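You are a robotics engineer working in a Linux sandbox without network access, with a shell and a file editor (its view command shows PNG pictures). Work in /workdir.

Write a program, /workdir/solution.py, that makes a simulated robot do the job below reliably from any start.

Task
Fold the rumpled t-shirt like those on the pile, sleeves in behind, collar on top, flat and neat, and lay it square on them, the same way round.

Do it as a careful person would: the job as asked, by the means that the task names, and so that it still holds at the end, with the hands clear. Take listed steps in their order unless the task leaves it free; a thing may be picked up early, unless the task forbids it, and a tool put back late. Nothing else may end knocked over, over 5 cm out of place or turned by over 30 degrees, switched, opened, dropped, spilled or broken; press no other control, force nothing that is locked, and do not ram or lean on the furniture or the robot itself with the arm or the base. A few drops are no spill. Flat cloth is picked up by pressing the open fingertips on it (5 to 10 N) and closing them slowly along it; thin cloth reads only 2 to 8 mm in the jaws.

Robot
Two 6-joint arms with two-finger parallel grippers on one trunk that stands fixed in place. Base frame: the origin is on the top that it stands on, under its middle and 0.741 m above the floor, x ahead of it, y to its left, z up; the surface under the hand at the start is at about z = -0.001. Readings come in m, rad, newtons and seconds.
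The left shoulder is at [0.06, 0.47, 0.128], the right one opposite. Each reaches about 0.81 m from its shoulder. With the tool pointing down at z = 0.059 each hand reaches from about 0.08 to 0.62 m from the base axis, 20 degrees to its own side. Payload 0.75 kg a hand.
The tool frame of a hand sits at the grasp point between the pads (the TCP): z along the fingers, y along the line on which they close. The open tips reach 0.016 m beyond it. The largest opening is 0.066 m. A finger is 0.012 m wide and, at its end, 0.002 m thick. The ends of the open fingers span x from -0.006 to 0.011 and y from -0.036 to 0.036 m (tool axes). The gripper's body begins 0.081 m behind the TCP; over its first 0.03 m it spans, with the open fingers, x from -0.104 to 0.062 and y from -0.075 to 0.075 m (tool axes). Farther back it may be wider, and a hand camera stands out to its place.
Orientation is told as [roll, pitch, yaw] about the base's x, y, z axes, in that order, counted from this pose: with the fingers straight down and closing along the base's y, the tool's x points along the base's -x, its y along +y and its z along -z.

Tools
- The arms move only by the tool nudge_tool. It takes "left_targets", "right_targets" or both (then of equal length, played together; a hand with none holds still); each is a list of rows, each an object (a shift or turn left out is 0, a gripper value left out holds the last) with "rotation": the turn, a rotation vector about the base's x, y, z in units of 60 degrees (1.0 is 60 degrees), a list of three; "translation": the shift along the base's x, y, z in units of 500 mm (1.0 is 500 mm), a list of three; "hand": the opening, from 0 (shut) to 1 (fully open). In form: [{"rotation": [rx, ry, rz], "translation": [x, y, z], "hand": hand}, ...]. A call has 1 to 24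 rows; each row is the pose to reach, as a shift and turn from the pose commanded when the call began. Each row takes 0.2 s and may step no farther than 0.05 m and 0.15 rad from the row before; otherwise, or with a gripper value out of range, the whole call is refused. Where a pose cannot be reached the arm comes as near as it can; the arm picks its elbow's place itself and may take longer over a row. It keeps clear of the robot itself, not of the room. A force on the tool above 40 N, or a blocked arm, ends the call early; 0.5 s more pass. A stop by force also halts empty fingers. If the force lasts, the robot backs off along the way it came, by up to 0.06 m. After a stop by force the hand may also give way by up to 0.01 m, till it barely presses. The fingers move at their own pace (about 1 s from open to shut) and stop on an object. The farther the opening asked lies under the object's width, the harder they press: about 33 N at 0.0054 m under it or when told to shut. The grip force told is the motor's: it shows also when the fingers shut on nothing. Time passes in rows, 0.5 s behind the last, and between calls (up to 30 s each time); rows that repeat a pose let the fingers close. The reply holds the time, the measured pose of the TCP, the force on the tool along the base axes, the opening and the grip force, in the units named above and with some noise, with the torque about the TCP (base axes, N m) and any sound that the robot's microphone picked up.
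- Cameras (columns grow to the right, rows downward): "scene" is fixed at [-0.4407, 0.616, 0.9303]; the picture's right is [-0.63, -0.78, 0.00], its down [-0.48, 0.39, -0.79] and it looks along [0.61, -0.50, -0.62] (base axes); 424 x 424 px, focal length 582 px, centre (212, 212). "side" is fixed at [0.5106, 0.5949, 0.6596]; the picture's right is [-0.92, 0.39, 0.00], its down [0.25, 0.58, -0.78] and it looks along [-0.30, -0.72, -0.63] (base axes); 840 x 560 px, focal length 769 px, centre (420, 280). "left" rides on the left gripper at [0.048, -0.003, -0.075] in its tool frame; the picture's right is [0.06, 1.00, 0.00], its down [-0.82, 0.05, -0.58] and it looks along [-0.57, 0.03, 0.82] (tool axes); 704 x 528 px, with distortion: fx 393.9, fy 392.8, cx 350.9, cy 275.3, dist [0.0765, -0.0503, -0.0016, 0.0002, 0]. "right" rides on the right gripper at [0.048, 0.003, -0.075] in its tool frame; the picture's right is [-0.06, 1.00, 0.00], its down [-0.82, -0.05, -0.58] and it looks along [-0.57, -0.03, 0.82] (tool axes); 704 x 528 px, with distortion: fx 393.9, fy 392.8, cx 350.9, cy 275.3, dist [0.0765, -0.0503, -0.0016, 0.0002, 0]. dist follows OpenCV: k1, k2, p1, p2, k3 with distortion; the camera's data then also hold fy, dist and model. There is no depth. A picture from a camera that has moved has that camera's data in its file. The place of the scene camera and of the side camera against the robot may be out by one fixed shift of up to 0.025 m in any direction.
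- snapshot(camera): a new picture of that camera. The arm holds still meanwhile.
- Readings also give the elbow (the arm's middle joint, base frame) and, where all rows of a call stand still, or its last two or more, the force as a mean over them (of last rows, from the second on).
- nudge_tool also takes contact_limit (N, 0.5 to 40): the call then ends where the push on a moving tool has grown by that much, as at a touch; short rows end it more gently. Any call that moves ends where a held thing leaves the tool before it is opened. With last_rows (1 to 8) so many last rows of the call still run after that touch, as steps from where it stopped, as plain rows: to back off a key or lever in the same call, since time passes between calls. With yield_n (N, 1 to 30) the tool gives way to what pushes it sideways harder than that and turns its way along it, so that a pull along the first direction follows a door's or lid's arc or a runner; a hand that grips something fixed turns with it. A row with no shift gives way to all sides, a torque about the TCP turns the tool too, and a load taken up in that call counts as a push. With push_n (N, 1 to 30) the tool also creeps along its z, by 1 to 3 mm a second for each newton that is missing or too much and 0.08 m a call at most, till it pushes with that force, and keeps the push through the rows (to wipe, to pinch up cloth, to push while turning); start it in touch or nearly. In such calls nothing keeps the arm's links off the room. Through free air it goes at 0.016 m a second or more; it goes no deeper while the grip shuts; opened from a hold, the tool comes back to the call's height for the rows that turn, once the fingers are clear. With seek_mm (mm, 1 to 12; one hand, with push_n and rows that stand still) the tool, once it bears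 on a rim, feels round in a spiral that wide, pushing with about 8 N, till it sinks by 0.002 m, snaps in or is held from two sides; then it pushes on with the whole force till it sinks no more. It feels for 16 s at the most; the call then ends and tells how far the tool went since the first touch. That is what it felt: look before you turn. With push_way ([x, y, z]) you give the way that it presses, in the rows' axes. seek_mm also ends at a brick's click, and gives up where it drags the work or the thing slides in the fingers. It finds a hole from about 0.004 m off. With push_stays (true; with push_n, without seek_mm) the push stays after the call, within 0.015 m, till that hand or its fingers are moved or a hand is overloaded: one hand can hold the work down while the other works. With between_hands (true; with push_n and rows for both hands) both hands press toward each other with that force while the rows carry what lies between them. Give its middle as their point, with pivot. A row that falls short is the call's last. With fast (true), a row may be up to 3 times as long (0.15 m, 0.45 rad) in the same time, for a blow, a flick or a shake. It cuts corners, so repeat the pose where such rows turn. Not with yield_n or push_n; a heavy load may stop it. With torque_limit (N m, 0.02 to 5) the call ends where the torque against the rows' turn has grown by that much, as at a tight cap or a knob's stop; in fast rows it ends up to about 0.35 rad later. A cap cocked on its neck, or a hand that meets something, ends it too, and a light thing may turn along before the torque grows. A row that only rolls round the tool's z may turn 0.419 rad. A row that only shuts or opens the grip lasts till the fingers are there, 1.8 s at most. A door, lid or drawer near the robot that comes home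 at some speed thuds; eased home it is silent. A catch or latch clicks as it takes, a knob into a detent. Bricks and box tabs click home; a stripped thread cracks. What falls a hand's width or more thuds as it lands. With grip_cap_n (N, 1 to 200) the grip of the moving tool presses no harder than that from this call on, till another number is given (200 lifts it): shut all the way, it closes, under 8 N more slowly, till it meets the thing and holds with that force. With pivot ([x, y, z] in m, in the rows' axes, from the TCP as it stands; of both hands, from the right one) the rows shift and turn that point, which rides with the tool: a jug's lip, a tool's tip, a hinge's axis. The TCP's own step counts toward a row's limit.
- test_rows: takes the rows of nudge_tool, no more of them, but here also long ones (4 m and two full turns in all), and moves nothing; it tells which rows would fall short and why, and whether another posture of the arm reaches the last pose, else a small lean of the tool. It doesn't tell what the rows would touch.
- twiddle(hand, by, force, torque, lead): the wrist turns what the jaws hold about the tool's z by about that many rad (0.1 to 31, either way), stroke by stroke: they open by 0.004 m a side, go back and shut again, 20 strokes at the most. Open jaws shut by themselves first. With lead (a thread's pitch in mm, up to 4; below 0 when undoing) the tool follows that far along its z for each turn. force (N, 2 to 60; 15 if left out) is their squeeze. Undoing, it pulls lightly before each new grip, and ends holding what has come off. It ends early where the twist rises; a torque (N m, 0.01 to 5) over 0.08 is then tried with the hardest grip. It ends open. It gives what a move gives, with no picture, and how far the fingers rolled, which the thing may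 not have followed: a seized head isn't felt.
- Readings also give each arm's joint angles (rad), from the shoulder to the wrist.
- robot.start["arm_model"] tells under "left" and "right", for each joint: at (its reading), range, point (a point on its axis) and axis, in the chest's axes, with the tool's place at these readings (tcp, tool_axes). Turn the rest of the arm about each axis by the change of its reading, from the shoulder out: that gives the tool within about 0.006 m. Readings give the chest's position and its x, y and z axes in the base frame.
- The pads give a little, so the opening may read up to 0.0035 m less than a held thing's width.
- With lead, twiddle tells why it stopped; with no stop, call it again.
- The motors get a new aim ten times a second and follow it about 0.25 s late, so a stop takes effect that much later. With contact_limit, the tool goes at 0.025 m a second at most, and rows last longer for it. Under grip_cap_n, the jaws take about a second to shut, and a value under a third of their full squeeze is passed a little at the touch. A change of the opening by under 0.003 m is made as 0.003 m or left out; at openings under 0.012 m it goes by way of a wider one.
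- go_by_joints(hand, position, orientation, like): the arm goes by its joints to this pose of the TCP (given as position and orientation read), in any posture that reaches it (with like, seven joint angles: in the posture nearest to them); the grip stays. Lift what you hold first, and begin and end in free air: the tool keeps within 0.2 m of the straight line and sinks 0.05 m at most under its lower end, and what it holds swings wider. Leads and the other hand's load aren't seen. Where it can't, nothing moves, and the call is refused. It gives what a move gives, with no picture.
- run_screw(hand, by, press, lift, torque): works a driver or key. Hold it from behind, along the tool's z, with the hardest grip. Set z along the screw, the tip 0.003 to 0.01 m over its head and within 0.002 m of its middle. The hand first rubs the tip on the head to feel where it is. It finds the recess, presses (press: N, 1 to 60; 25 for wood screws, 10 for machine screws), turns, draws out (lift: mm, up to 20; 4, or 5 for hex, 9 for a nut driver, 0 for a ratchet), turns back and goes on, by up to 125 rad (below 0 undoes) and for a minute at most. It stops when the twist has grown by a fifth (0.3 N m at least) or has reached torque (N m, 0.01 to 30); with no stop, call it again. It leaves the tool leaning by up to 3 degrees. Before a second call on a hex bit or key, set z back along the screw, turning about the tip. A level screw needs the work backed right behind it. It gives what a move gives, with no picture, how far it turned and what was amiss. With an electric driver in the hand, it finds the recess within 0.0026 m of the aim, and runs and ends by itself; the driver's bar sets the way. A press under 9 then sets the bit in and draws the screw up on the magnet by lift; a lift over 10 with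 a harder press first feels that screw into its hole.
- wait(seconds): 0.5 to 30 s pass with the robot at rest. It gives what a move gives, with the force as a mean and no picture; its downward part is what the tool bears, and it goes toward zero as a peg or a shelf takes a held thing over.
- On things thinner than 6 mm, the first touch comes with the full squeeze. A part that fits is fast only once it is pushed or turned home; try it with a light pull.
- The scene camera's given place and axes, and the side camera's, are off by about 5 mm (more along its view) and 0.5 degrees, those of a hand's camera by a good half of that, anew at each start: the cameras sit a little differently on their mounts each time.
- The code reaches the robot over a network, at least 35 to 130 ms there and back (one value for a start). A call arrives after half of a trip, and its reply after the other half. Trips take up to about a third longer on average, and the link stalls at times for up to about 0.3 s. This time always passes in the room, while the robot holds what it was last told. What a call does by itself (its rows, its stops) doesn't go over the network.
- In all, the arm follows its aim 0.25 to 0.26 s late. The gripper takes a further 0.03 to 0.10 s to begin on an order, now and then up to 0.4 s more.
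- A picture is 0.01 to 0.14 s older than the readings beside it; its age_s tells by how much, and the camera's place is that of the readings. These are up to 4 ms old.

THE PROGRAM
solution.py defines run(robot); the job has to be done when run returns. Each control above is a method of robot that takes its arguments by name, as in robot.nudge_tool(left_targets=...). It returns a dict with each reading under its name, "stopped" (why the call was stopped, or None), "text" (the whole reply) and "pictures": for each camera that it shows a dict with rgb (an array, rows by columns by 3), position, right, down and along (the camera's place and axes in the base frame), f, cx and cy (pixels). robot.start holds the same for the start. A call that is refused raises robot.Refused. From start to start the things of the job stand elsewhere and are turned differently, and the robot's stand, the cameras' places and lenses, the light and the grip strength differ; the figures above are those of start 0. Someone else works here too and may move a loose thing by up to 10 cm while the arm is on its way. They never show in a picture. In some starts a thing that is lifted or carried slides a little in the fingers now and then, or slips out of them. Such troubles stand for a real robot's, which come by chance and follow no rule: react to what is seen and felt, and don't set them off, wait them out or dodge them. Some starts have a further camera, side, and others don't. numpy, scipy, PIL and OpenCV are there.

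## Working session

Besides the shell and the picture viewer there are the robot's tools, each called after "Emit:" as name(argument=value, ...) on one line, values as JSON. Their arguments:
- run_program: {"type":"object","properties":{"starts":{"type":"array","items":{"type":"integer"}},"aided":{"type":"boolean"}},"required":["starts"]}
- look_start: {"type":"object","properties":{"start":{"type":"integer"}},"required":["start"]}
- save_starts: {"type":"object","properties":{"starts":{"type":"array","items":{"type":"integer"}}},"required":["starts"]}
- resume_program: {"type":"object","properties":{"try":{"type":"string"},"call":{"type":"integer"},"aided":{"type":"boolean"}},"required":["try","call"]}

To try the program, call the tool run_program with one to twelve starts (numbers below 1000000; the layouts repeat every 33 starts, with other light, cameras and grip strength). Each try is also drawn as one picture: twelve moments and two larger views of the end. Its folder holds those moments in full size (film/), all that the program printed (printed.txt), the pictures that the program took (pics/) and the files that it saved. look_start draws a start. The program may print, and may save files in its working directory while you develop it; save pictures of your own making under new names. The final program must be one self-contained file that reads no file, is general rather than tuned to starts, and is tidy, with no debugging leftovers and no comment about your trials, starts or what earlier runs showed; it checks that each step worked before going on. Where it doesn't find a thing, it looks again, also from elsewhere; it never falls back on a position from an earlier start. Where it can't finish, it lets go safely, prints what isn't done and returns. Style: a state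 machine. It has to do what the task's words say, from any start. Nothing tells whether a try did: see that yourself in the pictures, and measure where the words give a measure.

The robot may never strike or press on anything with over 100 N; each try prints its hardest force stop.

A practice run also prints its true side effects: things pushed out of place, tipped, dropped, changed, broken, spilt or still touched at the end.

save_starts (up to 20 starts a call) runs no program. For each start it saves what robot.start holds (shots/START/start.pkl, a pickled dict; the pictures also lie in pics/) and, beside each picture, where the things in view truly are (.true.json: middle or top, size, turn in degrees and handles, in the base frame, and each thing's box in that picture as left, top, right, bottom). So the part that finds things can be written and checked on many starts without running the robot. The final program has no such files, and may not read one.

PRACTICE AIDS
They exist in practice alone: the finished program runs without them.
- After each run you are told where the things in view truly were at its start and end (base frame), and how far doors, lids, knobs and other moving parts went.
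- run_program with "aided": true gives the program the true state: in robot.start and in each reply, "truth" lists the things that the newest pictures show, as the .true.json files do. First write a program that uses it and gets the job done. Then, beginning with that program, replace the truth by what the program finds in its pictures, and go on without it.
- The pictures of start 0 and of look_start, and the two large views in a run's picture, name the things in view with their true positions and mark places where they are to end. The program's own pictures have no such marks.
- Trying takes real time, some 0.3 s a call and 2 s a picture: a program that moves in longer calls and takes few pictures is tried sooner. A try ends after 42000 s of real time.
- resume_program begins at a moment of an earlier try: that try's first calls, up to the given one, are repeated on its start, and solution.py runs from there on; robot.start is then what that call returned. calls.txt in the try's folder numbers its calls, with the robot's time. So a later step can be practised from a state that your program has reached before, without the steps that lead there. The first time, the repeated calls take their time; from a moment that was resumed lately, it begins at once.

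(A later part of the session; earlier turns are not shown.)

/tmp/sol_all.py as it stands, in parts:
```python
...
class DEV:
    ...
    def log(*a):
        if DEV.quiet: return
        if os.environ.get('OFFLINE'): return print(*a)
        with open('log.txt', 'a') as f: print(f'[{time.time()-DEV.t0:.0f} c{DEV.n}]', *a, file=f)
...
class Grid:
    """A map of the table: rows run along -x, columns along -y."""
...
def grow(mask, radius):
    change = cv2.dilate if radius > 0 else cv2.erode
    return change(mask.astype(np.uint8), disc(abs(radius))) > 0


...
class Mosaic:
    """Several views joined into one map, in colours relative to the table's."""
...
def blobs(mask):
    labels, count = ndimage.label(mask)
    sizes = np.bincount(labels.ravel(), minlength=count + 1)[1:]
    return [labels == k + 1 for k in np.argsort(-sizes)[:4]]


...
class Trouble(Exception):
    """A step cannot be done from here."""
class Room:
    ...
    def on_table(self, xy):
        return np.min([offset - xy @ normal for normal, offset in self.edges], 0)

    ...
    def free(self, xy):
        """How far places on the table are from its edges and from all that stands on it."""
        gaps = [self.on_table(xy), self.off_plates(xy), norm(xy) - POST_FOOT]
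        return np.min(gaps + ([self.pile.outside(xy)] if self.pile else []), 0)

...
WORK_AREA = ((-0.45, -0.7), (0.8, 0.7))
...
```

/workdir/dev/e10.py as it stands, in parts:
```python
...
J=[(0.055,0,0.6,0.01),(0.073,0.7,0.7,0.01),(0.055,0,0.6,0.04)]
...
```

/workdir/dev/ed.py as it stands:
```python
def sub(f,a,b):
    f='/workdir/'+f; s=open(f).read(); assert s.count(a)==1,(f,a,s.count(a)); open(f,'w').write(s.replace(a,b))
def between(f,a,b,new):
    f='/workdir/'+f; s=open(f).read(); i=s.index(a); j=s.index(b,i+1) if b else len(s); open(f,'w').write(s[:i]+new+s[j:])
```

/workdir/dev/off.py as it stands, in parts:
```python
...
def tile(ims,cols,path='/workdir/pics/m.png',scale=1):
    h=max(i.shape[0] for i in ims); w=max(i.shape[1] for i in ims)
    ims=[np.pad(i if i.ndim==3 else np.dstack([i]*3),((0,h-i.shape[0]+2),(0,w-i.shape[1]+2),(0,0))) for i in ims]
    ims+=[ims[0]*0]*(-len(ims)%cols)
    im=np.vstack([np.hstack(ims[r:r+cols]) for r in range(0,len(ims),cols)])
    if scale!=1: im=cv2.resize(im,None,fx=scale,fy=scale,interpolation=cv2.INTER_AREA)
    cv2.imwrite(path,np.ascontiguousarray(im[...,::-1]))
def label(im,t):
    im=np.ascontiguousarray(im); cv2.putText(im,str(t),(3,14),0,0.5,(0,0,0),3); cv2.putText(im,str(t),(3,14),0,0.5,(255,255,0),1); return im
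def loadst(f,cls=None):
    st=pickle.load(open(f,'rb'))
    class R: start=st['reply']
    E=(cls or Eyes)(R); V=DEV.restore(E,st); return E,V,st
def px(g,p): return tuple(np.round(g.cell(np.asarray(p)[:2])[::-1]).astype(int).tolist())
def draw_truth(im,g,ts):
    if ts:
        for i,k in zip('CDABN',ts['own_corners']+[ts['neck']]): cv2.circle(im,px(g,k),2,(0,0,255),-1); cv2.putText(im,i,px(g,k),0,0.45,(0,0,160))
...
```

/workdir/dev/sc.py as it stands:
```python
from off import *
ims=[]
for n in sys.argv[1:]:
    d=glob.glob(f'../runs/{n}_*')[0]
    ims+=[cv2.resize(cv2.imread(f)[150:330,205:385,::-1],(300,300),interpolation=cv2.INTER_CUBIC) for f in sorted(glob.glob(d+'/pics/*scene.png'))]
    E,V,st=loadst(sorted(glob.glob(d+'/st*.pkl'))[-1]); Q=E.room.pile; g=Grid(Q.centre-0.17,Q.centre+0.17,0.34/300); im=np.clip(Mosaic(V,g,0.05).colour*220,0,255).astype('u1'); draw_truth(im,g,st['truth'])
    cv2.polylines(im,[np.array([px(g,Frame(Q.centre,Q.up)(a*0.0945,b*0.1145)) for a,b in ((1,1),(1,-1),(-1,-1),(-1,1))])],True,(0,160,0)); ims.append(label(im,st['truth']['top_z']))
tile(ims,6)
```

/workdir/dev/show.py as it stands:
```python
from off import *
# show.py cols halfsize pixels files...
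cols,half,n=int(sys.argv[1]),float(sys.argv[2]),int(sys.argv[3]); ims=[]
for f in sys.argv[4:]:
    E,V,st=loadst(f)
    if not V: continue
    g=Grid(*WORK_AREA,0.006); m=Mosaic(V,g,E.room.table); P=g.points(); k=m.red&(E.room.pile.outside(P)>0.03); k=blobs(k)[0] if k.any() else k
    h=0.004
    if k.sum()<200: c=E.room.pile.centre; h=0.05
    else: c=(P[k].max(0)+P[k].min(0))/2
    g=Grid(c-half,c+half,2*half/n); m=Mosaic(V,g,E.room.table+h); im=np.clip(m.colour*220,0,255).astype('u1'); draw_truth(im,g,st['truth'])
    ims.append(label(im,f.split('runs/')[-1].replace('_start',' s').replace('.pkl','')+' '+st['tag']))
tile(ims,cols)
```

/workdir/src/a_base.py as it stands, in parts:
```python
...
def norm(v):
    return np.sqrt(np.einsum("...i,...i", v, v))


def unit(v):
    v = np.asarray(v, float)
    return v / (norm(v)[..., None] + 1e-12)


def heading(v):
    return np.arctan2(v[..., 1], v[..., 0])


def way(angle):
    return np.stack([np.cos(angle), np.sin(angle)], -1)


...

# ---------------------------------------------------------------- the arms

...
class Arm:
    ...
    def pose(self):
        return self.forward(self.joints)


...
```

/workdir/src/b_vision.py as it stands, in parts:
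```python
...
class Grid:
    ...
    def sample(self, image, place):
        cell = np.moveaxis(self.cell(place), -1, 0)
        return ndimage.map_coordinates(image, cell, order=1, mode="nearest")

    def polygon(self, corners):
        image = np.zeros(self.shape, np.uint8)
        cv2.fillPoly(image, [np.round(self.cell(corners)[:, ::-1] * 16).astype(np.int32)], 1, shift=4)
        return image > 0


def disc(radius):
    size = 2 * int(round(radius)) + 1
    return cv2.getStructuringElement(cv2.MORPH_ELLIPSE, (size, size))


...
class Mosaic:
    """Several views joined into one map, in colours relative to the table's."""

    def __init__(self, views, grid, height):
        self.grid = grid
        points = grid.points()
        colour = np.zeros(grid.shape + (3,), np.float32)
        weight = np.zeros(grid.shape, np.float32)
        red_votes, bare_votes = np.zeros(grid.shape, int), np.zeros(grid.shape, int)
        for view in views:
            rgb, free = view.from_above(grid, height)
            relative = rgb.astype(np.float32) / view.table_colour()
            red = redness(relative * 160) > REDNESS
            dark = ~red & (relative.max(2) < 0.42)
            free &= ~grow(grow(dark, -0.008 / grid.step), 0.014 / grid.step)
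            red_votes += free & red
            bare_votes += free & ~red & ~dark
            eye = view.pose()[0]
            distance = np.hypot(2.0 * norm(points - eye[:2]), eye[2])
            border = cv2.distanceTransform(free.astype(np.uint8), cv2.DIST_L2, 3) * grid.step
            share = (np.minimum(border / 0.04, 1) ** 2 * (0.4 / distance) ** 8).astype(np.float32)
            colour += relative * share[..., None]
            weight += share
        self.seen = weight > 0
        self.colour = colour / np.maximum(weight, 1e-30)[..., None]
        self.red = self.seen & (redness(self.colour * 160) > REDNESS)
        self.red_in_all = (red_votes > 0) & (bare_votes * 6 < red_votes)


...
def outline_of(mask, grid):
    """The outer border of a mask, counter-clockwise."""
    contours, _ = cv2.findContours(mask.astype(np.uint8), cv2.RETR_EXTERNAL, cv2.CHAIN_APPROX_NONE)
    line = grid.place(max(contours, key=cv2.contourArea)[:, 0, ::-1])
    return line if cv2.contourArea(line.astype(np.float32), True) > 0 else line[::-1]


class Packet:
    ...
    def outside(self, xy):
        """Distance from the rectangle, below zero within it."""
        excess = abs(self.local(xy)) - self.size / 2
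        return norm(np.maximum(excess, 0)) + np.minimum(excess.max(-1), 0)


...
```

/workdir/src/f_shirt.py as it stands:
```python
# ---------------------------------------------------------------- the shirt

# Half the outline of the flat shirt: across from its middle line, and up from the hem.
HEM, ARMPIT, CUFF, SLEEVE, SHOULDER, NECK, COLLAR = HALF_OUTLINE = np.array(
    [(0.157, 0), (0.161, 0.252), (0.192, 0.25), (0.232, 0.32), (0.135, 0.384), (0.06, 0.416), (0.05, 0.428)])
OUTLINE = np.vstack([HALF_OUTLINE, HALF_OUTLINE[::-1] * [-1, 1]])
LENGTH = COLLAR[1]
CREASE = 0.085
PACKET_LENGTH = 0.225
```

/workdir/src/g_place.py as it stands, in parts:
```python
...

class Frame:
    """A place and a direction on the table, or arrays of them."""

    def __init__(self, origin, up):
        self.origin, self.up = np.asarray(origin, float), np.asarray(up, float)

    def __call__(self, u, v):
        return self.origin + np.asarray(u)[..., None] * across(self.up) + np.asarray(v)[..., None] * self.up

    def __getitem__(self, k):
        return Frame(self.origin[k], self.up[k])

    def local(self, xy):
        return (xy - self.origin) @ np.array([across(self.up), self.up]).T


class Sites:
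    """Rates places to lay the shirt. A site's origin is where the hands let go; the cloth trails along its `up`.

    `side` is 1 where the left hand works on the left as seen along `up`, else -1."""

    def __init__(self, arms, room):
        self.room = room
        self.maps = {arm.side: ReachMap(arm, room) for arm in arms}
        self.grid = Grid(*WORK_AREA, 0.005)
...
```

Emit:
resume_program(try="029_start28", call=175, aided=true)

```text
start 28: the program ran to its end; ended at 388 s after 27 calls; force stops 0; side effects: none; picture: runs/032_start28/film.png
truly, at the start (base frame, m): red t-shirt middle [0.245, 0.22, 0.02], its own corners (two of the hem, then the upper outer ends) [[0.197, 0.192, 0.001], [0.248, 0.226, 0.0], [0.283, 0.161, -0.001], [0.19, 0.33, 0.0]], the middle of its top edge [0.287, 0.259, 0.0], 22% lying open; folded red t-shirt middle [0.246, -0.245, 0.029], turned -105.0 degrees; folded red t-shirt middle [0.256, -0.249, 0.008], turned -108.0 degrees
truly, at the end (base frame, m): red t-shirt middle [0.239, -0.249, 0.055], its own corners (two of the hem, then the upper outer ends) [[0.334, -0.25, 0.048], [0.296, -0.32, 0.045], [0.236, -0.304, 0.047], [0.257, -0.191, 0.046]], the middle of its top edge [0.338, -0.286, 0.051], 26% lying open; folded red t-shirt middle [0.246, -0.245, 0.029], turned -105.0 degrees; folded red t-shirt middle [0.256, -0.249, 0.008], turned -108.0 degrees
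```

```bash
cd /workdir/dev && python3 sc.py 031 032
```

```text
(no output)
```

View /workdir/pics/m.png

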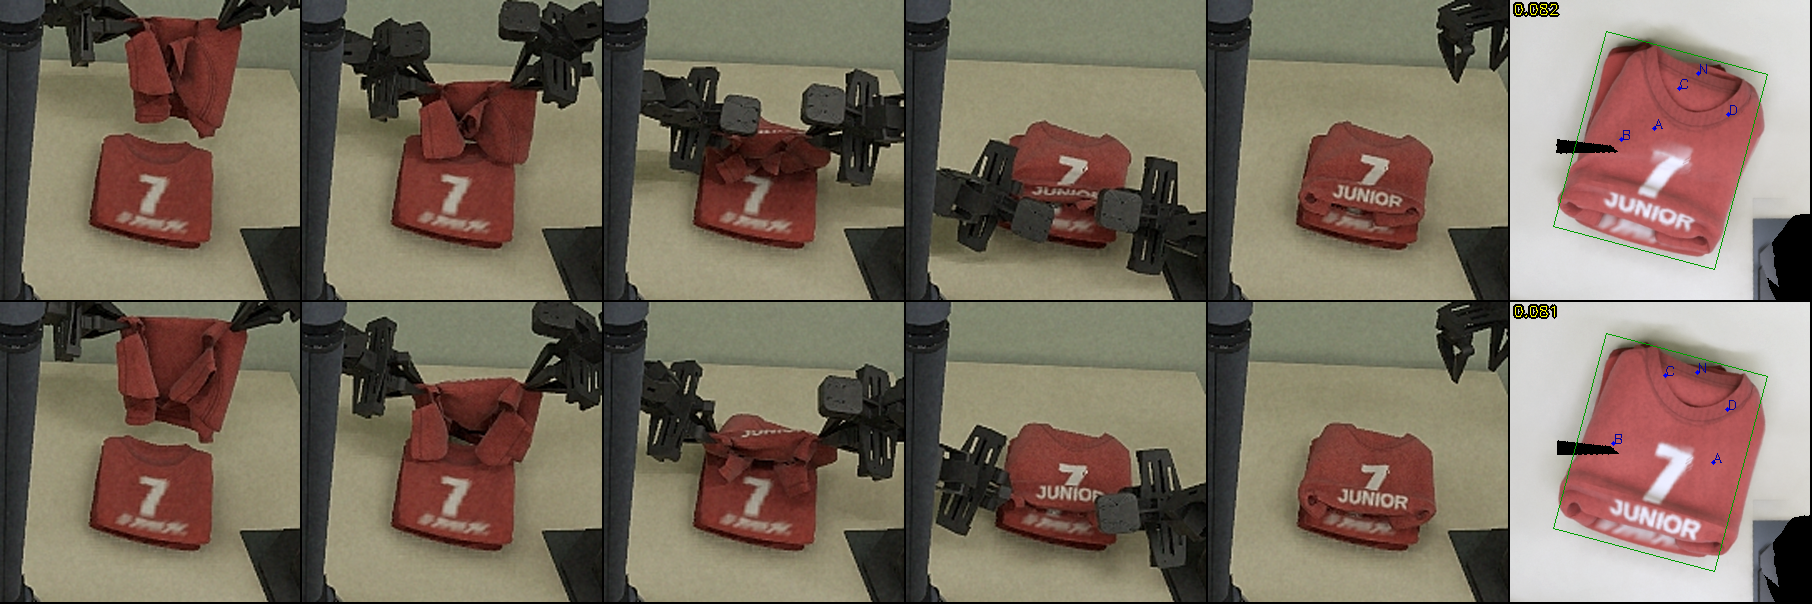

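```bash
cd /workdir/dev
python3 show.py 6 0.3 300 $(ls ../runs/008_*/st02.pkl ../runs/011_*/st0[23].pkl | head -24)
```

```text
(no output)
```

View /workdir/pics/m.png

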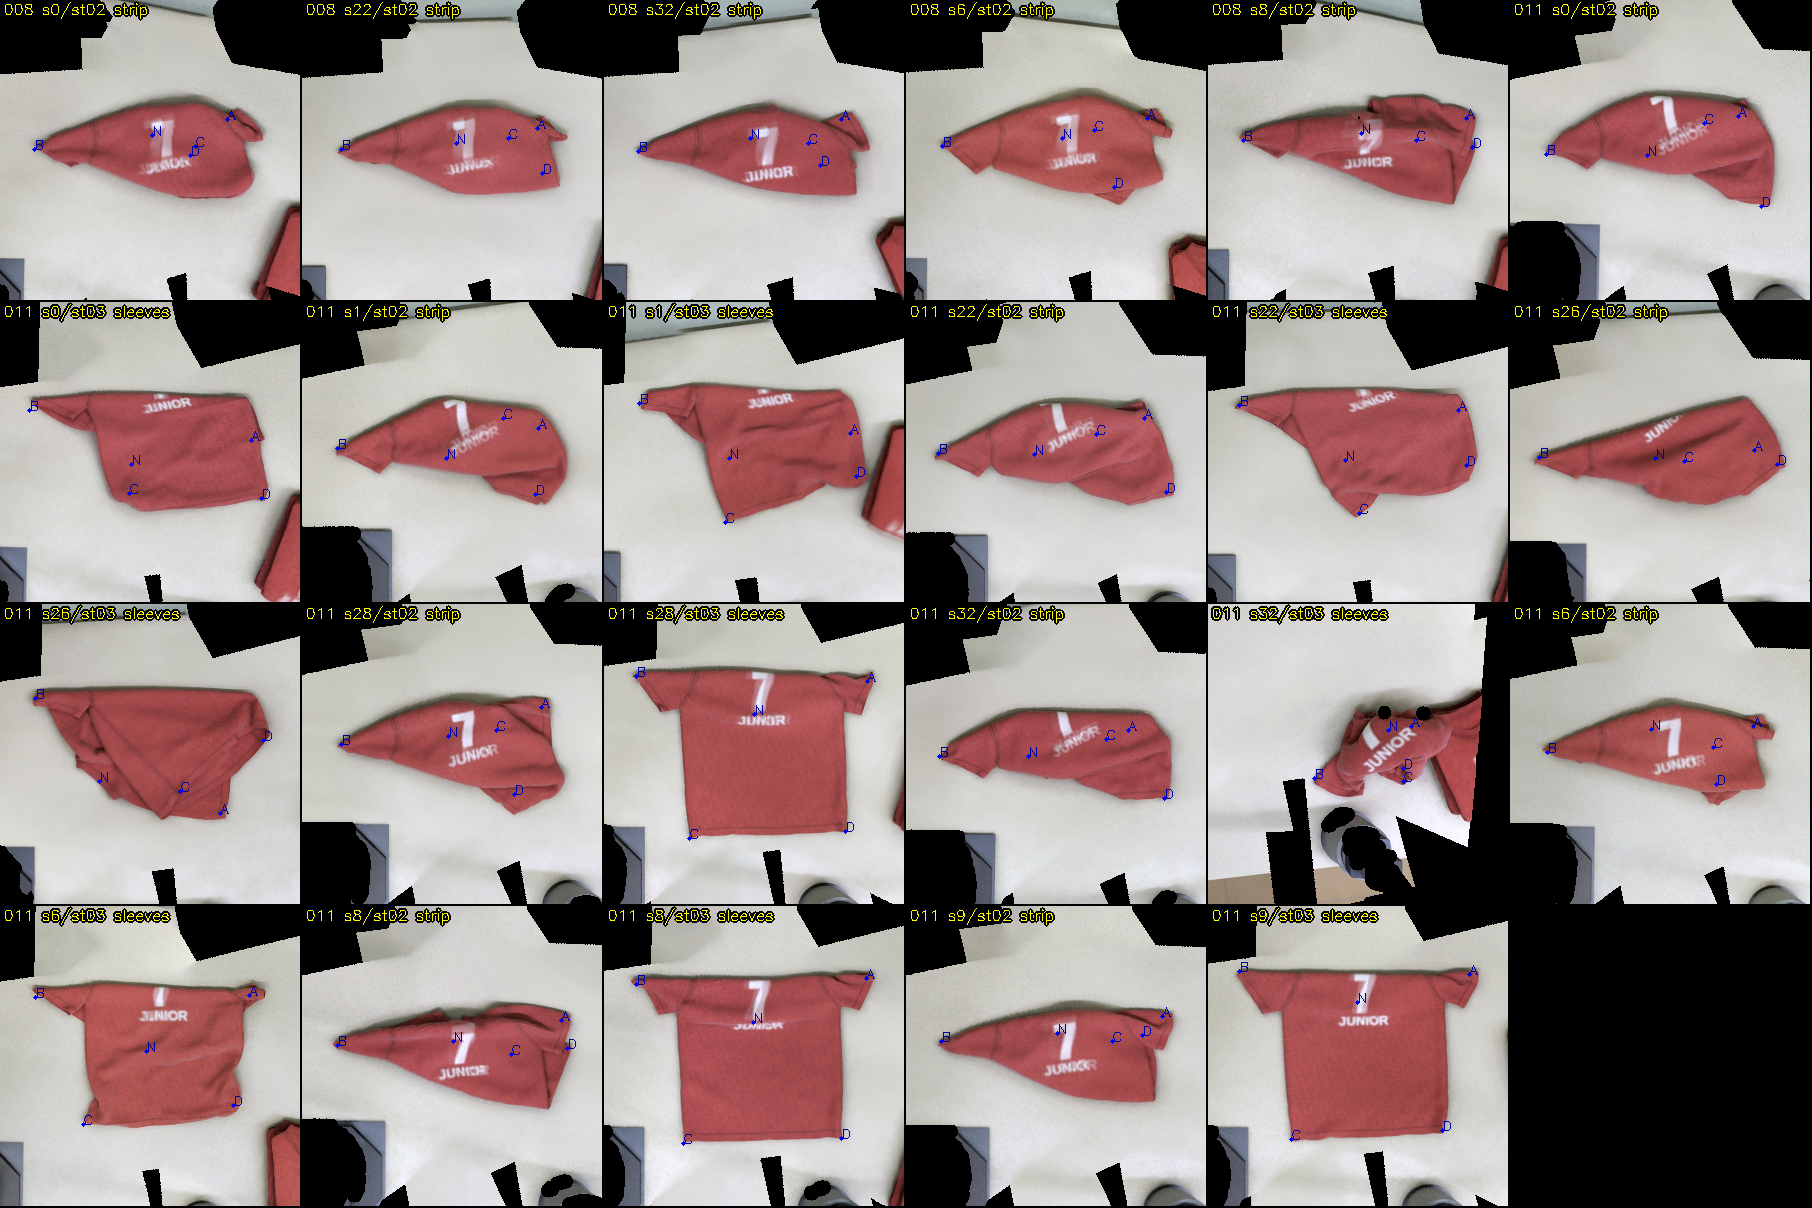

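```bash
cd /workdir/dev && python3 - <<'E'
from off import *
for f in sorted(glob.glob('../runs/011_*/st02.pkl'))+sorted(glob.glob('../runs/009_*/st01.pkl'))[:8]:
    E,V,st=loadst(f); c=np.array(st['truth']['centre'][:2]) if 'st02' in f else E.room.pile.centre; g=Grid(c-0.25,c+0.25,0.002); m=Mosaic(V,g,0.02); b=blobs(m.red)[0]; s=ndimage.binary_fill_holes(b); w=grow(s&~b,-1)
    ring=grow(s,8)&~grow(s,2)&m.seen&~grow(m.red,2); L=np.log(m.colour+0.01); k=L[...,2]-L[...,1]; 
    print(f[8:20],np.median(m.colour[w],0),np.percentile(k[w],[10,50]),np.percentile(k[ring],[50,90,99]),np.percentile(m.colour[w][:,2],[10,50]),np.percentile(m.colour[ring][:,2],[50,99]))
E
```

```text
numpy/_core/fromnumeric.py:3860: RuntimeWarning: Mean of empty slice.
  return _methods._mean(a, axis=axis, dtype=dtype,
numpy/_core/_methods.py:136: RuntimeWarning: invalid value encountered in divide
  ret = um.true_divide(
Traceback (most recent call last):
  File "<stdin>", line 5, in <module>
IndexError: index -1 is out of bounds for axis 0 with size 0
```

```bash
cd /workdir/dev && echo "sys.tracebacklimit=-2" >> off.py && python3 - <<'E' 2>&1 | tail -20
from off import *
for f in sorted(glob.glob('../runs/011_*/st02.pkl'))+sorted(glob.glob('../runs/009_*/st01.pkl'))[:6]:
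    E,V,st=loadst(f); c=np.array(st['truth']['centre'][:2]) if 'st02' in f else E.room.pile.centre; g=Grid(c-0.25,c+0.25,0.002); m=Mosaic(V,g,0.04); b=blobs(m.red)[0]; s=ndimage.binary_fill_holes(grow(grow(b,8),-8)); w=grow(s&~b,-1)&grow(s,-6)
    if not w.any(): continue
    ring=grow(s,8)&~grow(s,2)&m.seen&~grow(m.red,2); L=np.log(m.colour+0.01); k=L[...,2]-L[...,1]; 
    print(f[8:20],np.median(m.colour[w],0),np.percentile(k[w],[10,50]),np.percentile(k[ring],[50,90,99]),np.percentile(m.colour[ring][:,2],[50,99]),np.median(m.colour[b],0))
E
```

```text
011_start0/s [0.998 0.925 0.992] [0.056 0.071] [-0.022 -0.002  0.017] [0.802 0.985] [0.747 0.35  0.371]
011_start1/s [0.932 0.828 0.875] [0.038 0.056] [-0.038 -0.016  0.005] [0.769 0.943] [0.764 0.367 0.374]
011_start22/ [0.954 0.823 0.873] [0.046 0.057] [-0.025 -0.005  0.009] [0.789 0.94 ] [0.763 0.372 0.388]
011_start26/ [0.969 0.845 0.91 ] [0.055 0.076] [-0.029 -0.013  0.016] [0.761 0.907] [0.744 0.345 0.354]
011_start28/ [1.011 0.963 1.037] [0.051 0.076] [-0.029 -0.014 -0.005] [0.788 0.971] [0.753 0.358 0.367]
011_start32/ [0.928 0.785 0.852] [0.049 0.074] [-0.017 -0.002  0.011] [0.803 0.947] [0.729 0.336 0.351]
011_start6/s [1.004 0.957 1.017] [0.027 0.063] [-0.046 -0.02  -0.004] [0.749 0.952] [0.777 0.384 0.377]
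011_start8/s [1.038 0.943 1.029] [0.059 0.089] [-0.012  0.001  0.02 ] [0.839 0.959] [0.735 0.34  0.357]
011_start9/s [1.014 0.949 1.022] [0.055 0.076] [-0.028 -0.01   0.008] [0.799 0.946] [0.753 0.351 0.363]
009_start12/ [0.966 0.921 0.969] [0.03  0.051] [-0.031 -0.003  0.006] [0.83  0.979] [0.728 0.32  0.315]
009_start13/ [1.017 0.987 1.046] [0.032 0.054] [-0.034 -0.012 -0.004] [0.803 0.949] [0.744 0.314 0.304]
009_start14/ [1.044 1.042 1.106] [0.035 0.06 ] [-0.024  0.022  0.05 ] [0.816 1.006] [0.788 0.351 0.342]
009_start15/ [1.025 1.015 1.08 ] [0.028 0.059] [-0.032  0.007  0.048] [0.828 1.013] [0.788 0.349 0.333]
009_start17/ [1.04  1.007 1.072] [0.037 0.063] [-0.028  0.011  0.028] [0.85  1.066] [0.777 0.336 0.33 ]
009_start18/ [1.049 1.048 1.126] [0.045 0.069] [-0.025  0.036  0.068] [0.837 1.027] [0.77  0.339 0.334]
```

```bash
cd /workdir/dev && cat > /tmp/p.py <<'E'
from ed import *
sub('src/b_vision.py','''    """Several views joined into one map, in colours relative to the table's."""

    def __init__(self, views, grid, height):''','''    """Several views joined into one map, in colours relative to the table's; a `pile` is left out."""

    def __init__(self, views, grid, height, pile=None):''')
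sub('src/b_vision.py','''            red_votes += free & red
            bare_votes += free & ~red & ~dark
            eye = view.pose()[0]
''','''            eye = view.pose()[0]
            if pile is not None:
                raised = points + (eye[:2] - points) * (pile.top - height) / (eye[2] - height)
                free &= np.minimum(pile.outside(points), pile.outside(raised)) > 0.016
            red_votes += free & red
            bare_votes += free & ~grow(grow(red, 0.008 / grid.step), -0.008 / grid.step) & ~dark
''')
E
python3 - < /tmp/p.py
python3 - <<'E'
s=open('/workdir/src/g_place.py').read(); i=s.index('class Frame'); j=s.index('class Sites')
open('/workdir/src/g_place.py','w').write(s[:i]+s[j:])
a=open('/workdir/src/a_base.py').read(); k=a.index('# ---------------------------------------------------------------- the arms')
open('/workdir/src/a_base.py','w').write(a[:k]+s[i:j]+a[k:])
E
cat >> ../src/f_shirt.py <<'E'
class Corner:
    """A convex corner of an outline: its tip, the way into the cloth, and its angle in degrees."""

    def __init__(self, tip, inward, angle):
        self.tip, self.inward, self.angle = tip, inward, angle

    @property
    def grip(self):
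        return self.tip + np.interp(self.angle, [60, 130], [0.013, 0.008]) * self.inward


class Sight:
    """The shirt's silhouette from above."""

    def __init__(self, views, room, height=0.005, on_pile=False):
        self.views, self.height = views, height
        grid = Grid(*WORK_AREA, 0.006)
        for step in (0.002, None):
            self.grid, points = grid, grid.points()
            self.mosaic = mosaic = Mosaic(views, grid, room.table + height, None if on_pile else room.pile)
            red = mosaic.red & (room.on_table(points) > -0.03) & (abs(points[..., 1]) < 0.66)
            found = blobs(grow(grow(red, 0.007 / grid.step), -0.007 / grid.step))
            if not found or found[0].sum() * grid.step ** 2 < 0.002:
                raise Trouble("the shirt is not to be seen")
            self.mask = ndimage.binary_fill_holes(found[0])
            grid = step and Grid(points[self.mask].min(0) - 0.07, points[self.mask].max(0) + 0.07, step)
        bluish = mosaic.colour[..., 2] > mosaic.colour[..., 1]
        self.printed = grow(self.mask, -2) & ~mosaic.red & bluish & (mosaic.colour[..., 1] > 0.55)
        certain = ndimage.binary_fill_holes(grow(grow(self.mask & mosaic.red_in_all, 4), -4)) | grow(self.mask, -14)
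        self.mask = blobs(grow(grow(self.mask & certain, -1), 1))[0]
        self.unseen = points[grow(self.mask, 7) & ~mosaic.seen & (room.free(points) > 0.025)
                             & (room.pile.outside(points) > 0.045)]
        self.cloth = points[self.mask]
        self.area, self.centre = len(self.cloth) * self.grid.step ** 2, self.cloth.mean(0)
        self.outline = outline_of(self.mask, self.grid)
        self.corners = self.find_corners()

    def find_corners(self):
        angles = 0
        for radius in (0.02, 0.04):
            window = disc(radius / self.grid.step).astype(np.float32)
            share = cv2.filter2D(self.mask.astype(np.float32), -1, window / window.sum())
            angles += 180 * self.grid.sample(share, self.outline)
        corners = []
        for k in np.argsort(angles):
            peak = angles[k] <= angles[norm(self.outline - self.outline[k]) < 0.022].min()
            if peak and angles[k] < 160 and all(norm(c.tip - self.outline[k]) > 0.022 for c in corners):
                corners.append(self.corner_at(self.outline[k], angles[k]))
        return corners

    def corner_at(self, tip, angle=90):
        return Corner(tip, unit(self.cloth[norm(self.cloth - tip) < 0.035].mean(0) - tip), angle)

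    def farthest(self, direction, near, radius):
        """The outline's farthest point in a direction, within a circle; None if it has none there."""
        points = self.outline[norm(self.outline - near) < radius]
        return points[(points @ direction).argmax()] if len(points) else None


class Match:
    """The place of a flat shirt that best explains a silhouette with parts folded away."""

    STEP = 0.004

    def __init__(self, sight):
        grid = Grid(sight.centre - 0.5, sight.centre + 0.5, self.STEP)
        mask, printed = (sight.grid.sample(layer.astype(np.float32), grid.points()) for layer in (sight.mask, sight.printed))
        window = Grid((-0.36, -0.36), (0.36, 0.36), self.STEP)

        def attempt(angle):
            frame = Frame(-0.21 * way(angle), way(angle))
            inside, depth = window.polygon(frame(*OUTLINE.T)), 0
            for sign, region in ((1, inside), (-1, ~inside)):
                depth += sign * self.STEP * cv2.distanceTransform(region.astype(np.uint8), cv2.DIST_L2, 3)
            worth = np.interp(depth, [-0.03, -0.012, 0, 0.012, 0.04], [0, 0.5, 3.0, 3.0, 2.0]).astype(np.float32)
            lettering = grow(window.polygon(frame(*PRINT.T)), 2).astype(np.float32)
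            score = (cv2.matchTemplate(mask, worth, cv2.TM_CCORR) - 2 * mask.sum()
                     + 6 * (cv2.matchTemplate(printed, lettering, cv2.TM_CCORR) - 0.7 * printed.sum()))
            best = np.unravel_index(score.argmax(), score.shape)
            return score.max() * self.STEP ** 2, Frame(frame.origin + grid.place(best) - window.high, frame.up)

        tries = [attempt(angle) for angle in np.radians(np.arange(0, 360, 6))]
        rough = heading(max(tries, key=lambda t: t[0])[1].up)
        self.score, self.frame = max((attempt(rough + d) for d in np.radians([-4, -2, 0, 2, 4])), key=lambda t: t[0])
        self.lead = self.score - max(score for score, frame in tries if frame.up @ self.frame.up < 0.85)
        model = grid.polygon(self.frame(*OUTLINE.T))
        self.cover, self.spill = mask[model].mean(), mask[~grow(model, 3)].sum() / mask.sum()
        self.face_up = printed[grow(grid.polygon(self.frame(*PRINT[:4].T)), 2)].sum() * self.STEP ** 2 > 2e-4
        self.hem = [self.corner(sight, (s * HEM[0], 0), (s, -1)) for s in (1, -1)]
        self.sleeves = [self.corner(sight, SLEEVE * (s, 1), (s, 0.3)) for s in (1, -1)]

    def corner(self, sight, place, outward):
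        place, outward = self.frame(*place), unit(self.frame(*outward) - self.frame.origin)
        tip = sight.farthest(outward, place, 0.05)
        return sight.corner_at(tip) if tip is not None and abs((tip - place) @ outward) < 0.022 else None


E
sed -i 's/^LENGTH = COLLAR\[1\]/# The print on its front: the lettering, then the number above it.\nPRINT = np.array([(-0.05, 0.24), (-0.05, 0.21), (0.05, 0.21), (0.05, 0.24), (0.02, 0.245), (0.02, 0.33), (-0.02, 0.33), (-0.02, 0.245)])\nLENGTH = COLLAR[1]/' ../src/f_shirt.py
cat >> off.py <<'E'
def draw_sight(S,E,T=None,half=0.3,n=300,M=None):
    c=(S.cloth.max(0)+S.cloth.min(0))/2; g=Grid(c-half,c+half,2*half/n); im=np.clip(Mosaic(S.views,g,E.room.table+S.height).colour*220,0,255).astype('u1')
    if M: cv2.polylines(im,[np.array([px(g,p) for p in M.frame(*OUTLINE.T)])],True,(0,150,0))
    for p in S.outline[::4]: cv2.circle(im,px(g,p),0,(0,0,0))
    for k in S.corners:
        if k.angle<140: cv2.putText(im,'%d'%k.angle,tuple(np.add(px(g,k.tip-0.03*k.inward),(-10,4)).tolist()),0,0.35,(0,0,0))
    if M:
        for k in M.hem+M.sleeves:
            if k: cv2.circle(im,px(g,k.tip),5,(0,200,0))
    draw_truth(im,g,T); return im,g
E
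cat > t9.py <<'E'
from off import *
ims=[]
for f in sys.argv[1:]:
    E,V,st=loadst(f); S=Sight(V,E.room); M=Match(S)
    ims.append(label(draw_sight(S,E,st['truth'],M=M)[0],'%s %d l%d c%d s%.1f %s'%(f.split('start')[1].split('/')[0],M.score*1e4,M.lead*1e4,M.cover*100,M.spill*100,'U'*int(M.face_up))))
tile(ims,6)
E
time python3 t9.py ../runs/011_*/st03.pkl ../runs/011_start{0,1,22,28,32,6,8,9}/st02.pkl ../runs/017_start28/st04.pkl ../runs/012_*/st0[34].pkl ../runs/009_start1{3,4,5,6}/st01.pkl
```

```text
FileNotFoundError: [Errno 2] No such file or directory: '../runs/009_start16/st01.pkl'

real	0m13.066s
user	0m12.698s
sys	0m0.211s
```

View /workdir/pics/m.png

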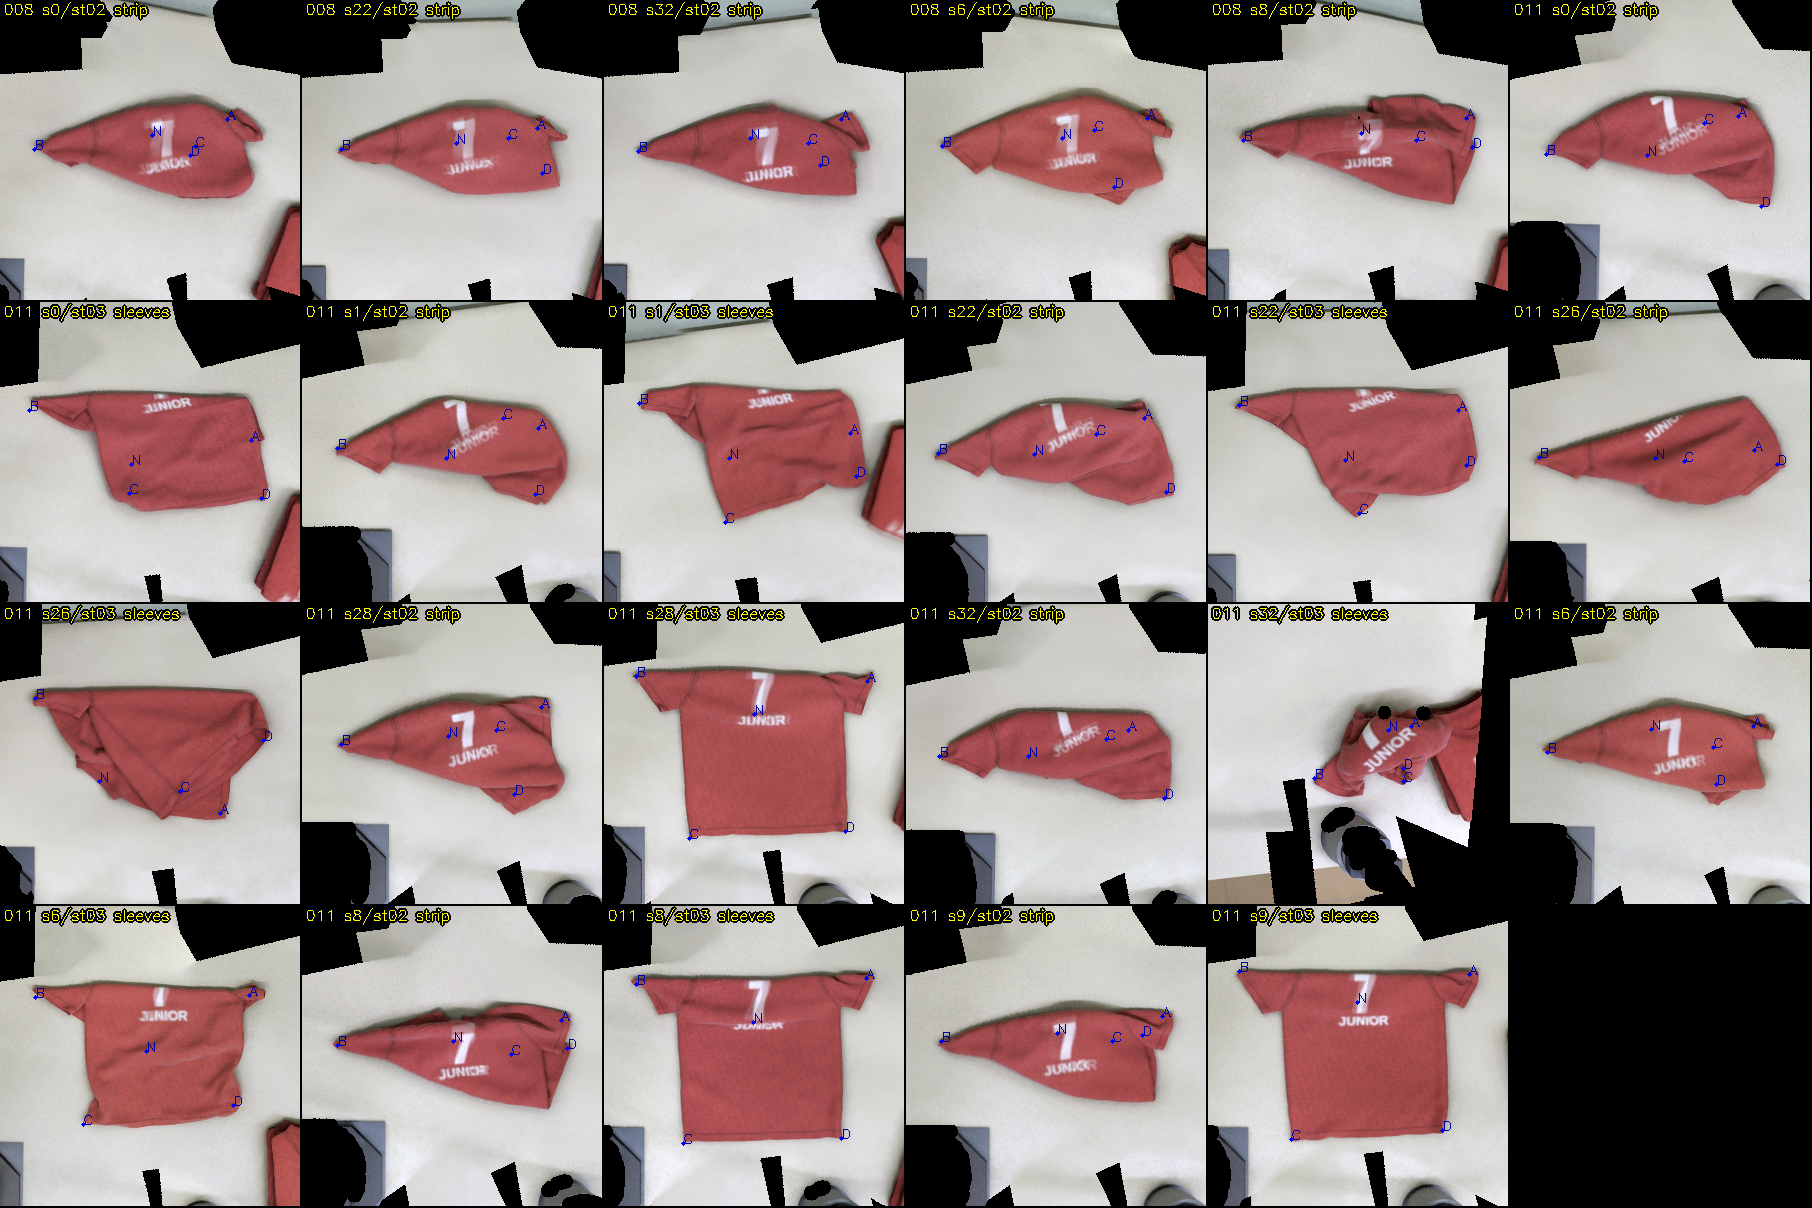

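```bash
cd /workdir; wc -l src/*.py dev/*.py
```

```text
   254 src/a_base.py
   293 src/b_vision.py
   149 src/c_motion.py
   175 src/d_hands.py
    66 src/dev.py
    72 src/e_look.py
   110 src/f_shirt.py
    94 src/g_place.py
    32 dev/cal1.py
    48 dev/cal2.py
    26 dev/common.py
    20 dev/e1.py
    24 dev/e10.py
    22 dev/e2.py
    36 dev/e3.py
    35 dev/e4.py
    28 dev/e5.py
     2 dev/e6.py
    36 dev/e7.py
    13 dev/e8.py
    22 dev/e9.py
     4 dev/ed.py
    32 dev/eh.py
    20 dev/kin.py
    48 dev/lib0.py
    14 dev/mont.py
    55 dev/off.py
     8 dev/sc.py
    13 dev/show.py
   416 dev/sol.py
    16 dev/t1.py
    16 dev/t2.py
    15 dev/t3.py
     9 dev/t4.py
    22 dev/t5.py
    11 dev/t6.py
    13 dev/t7.py
    11 dev/t8.py
     6 dev/t9.py
  2286 total
```

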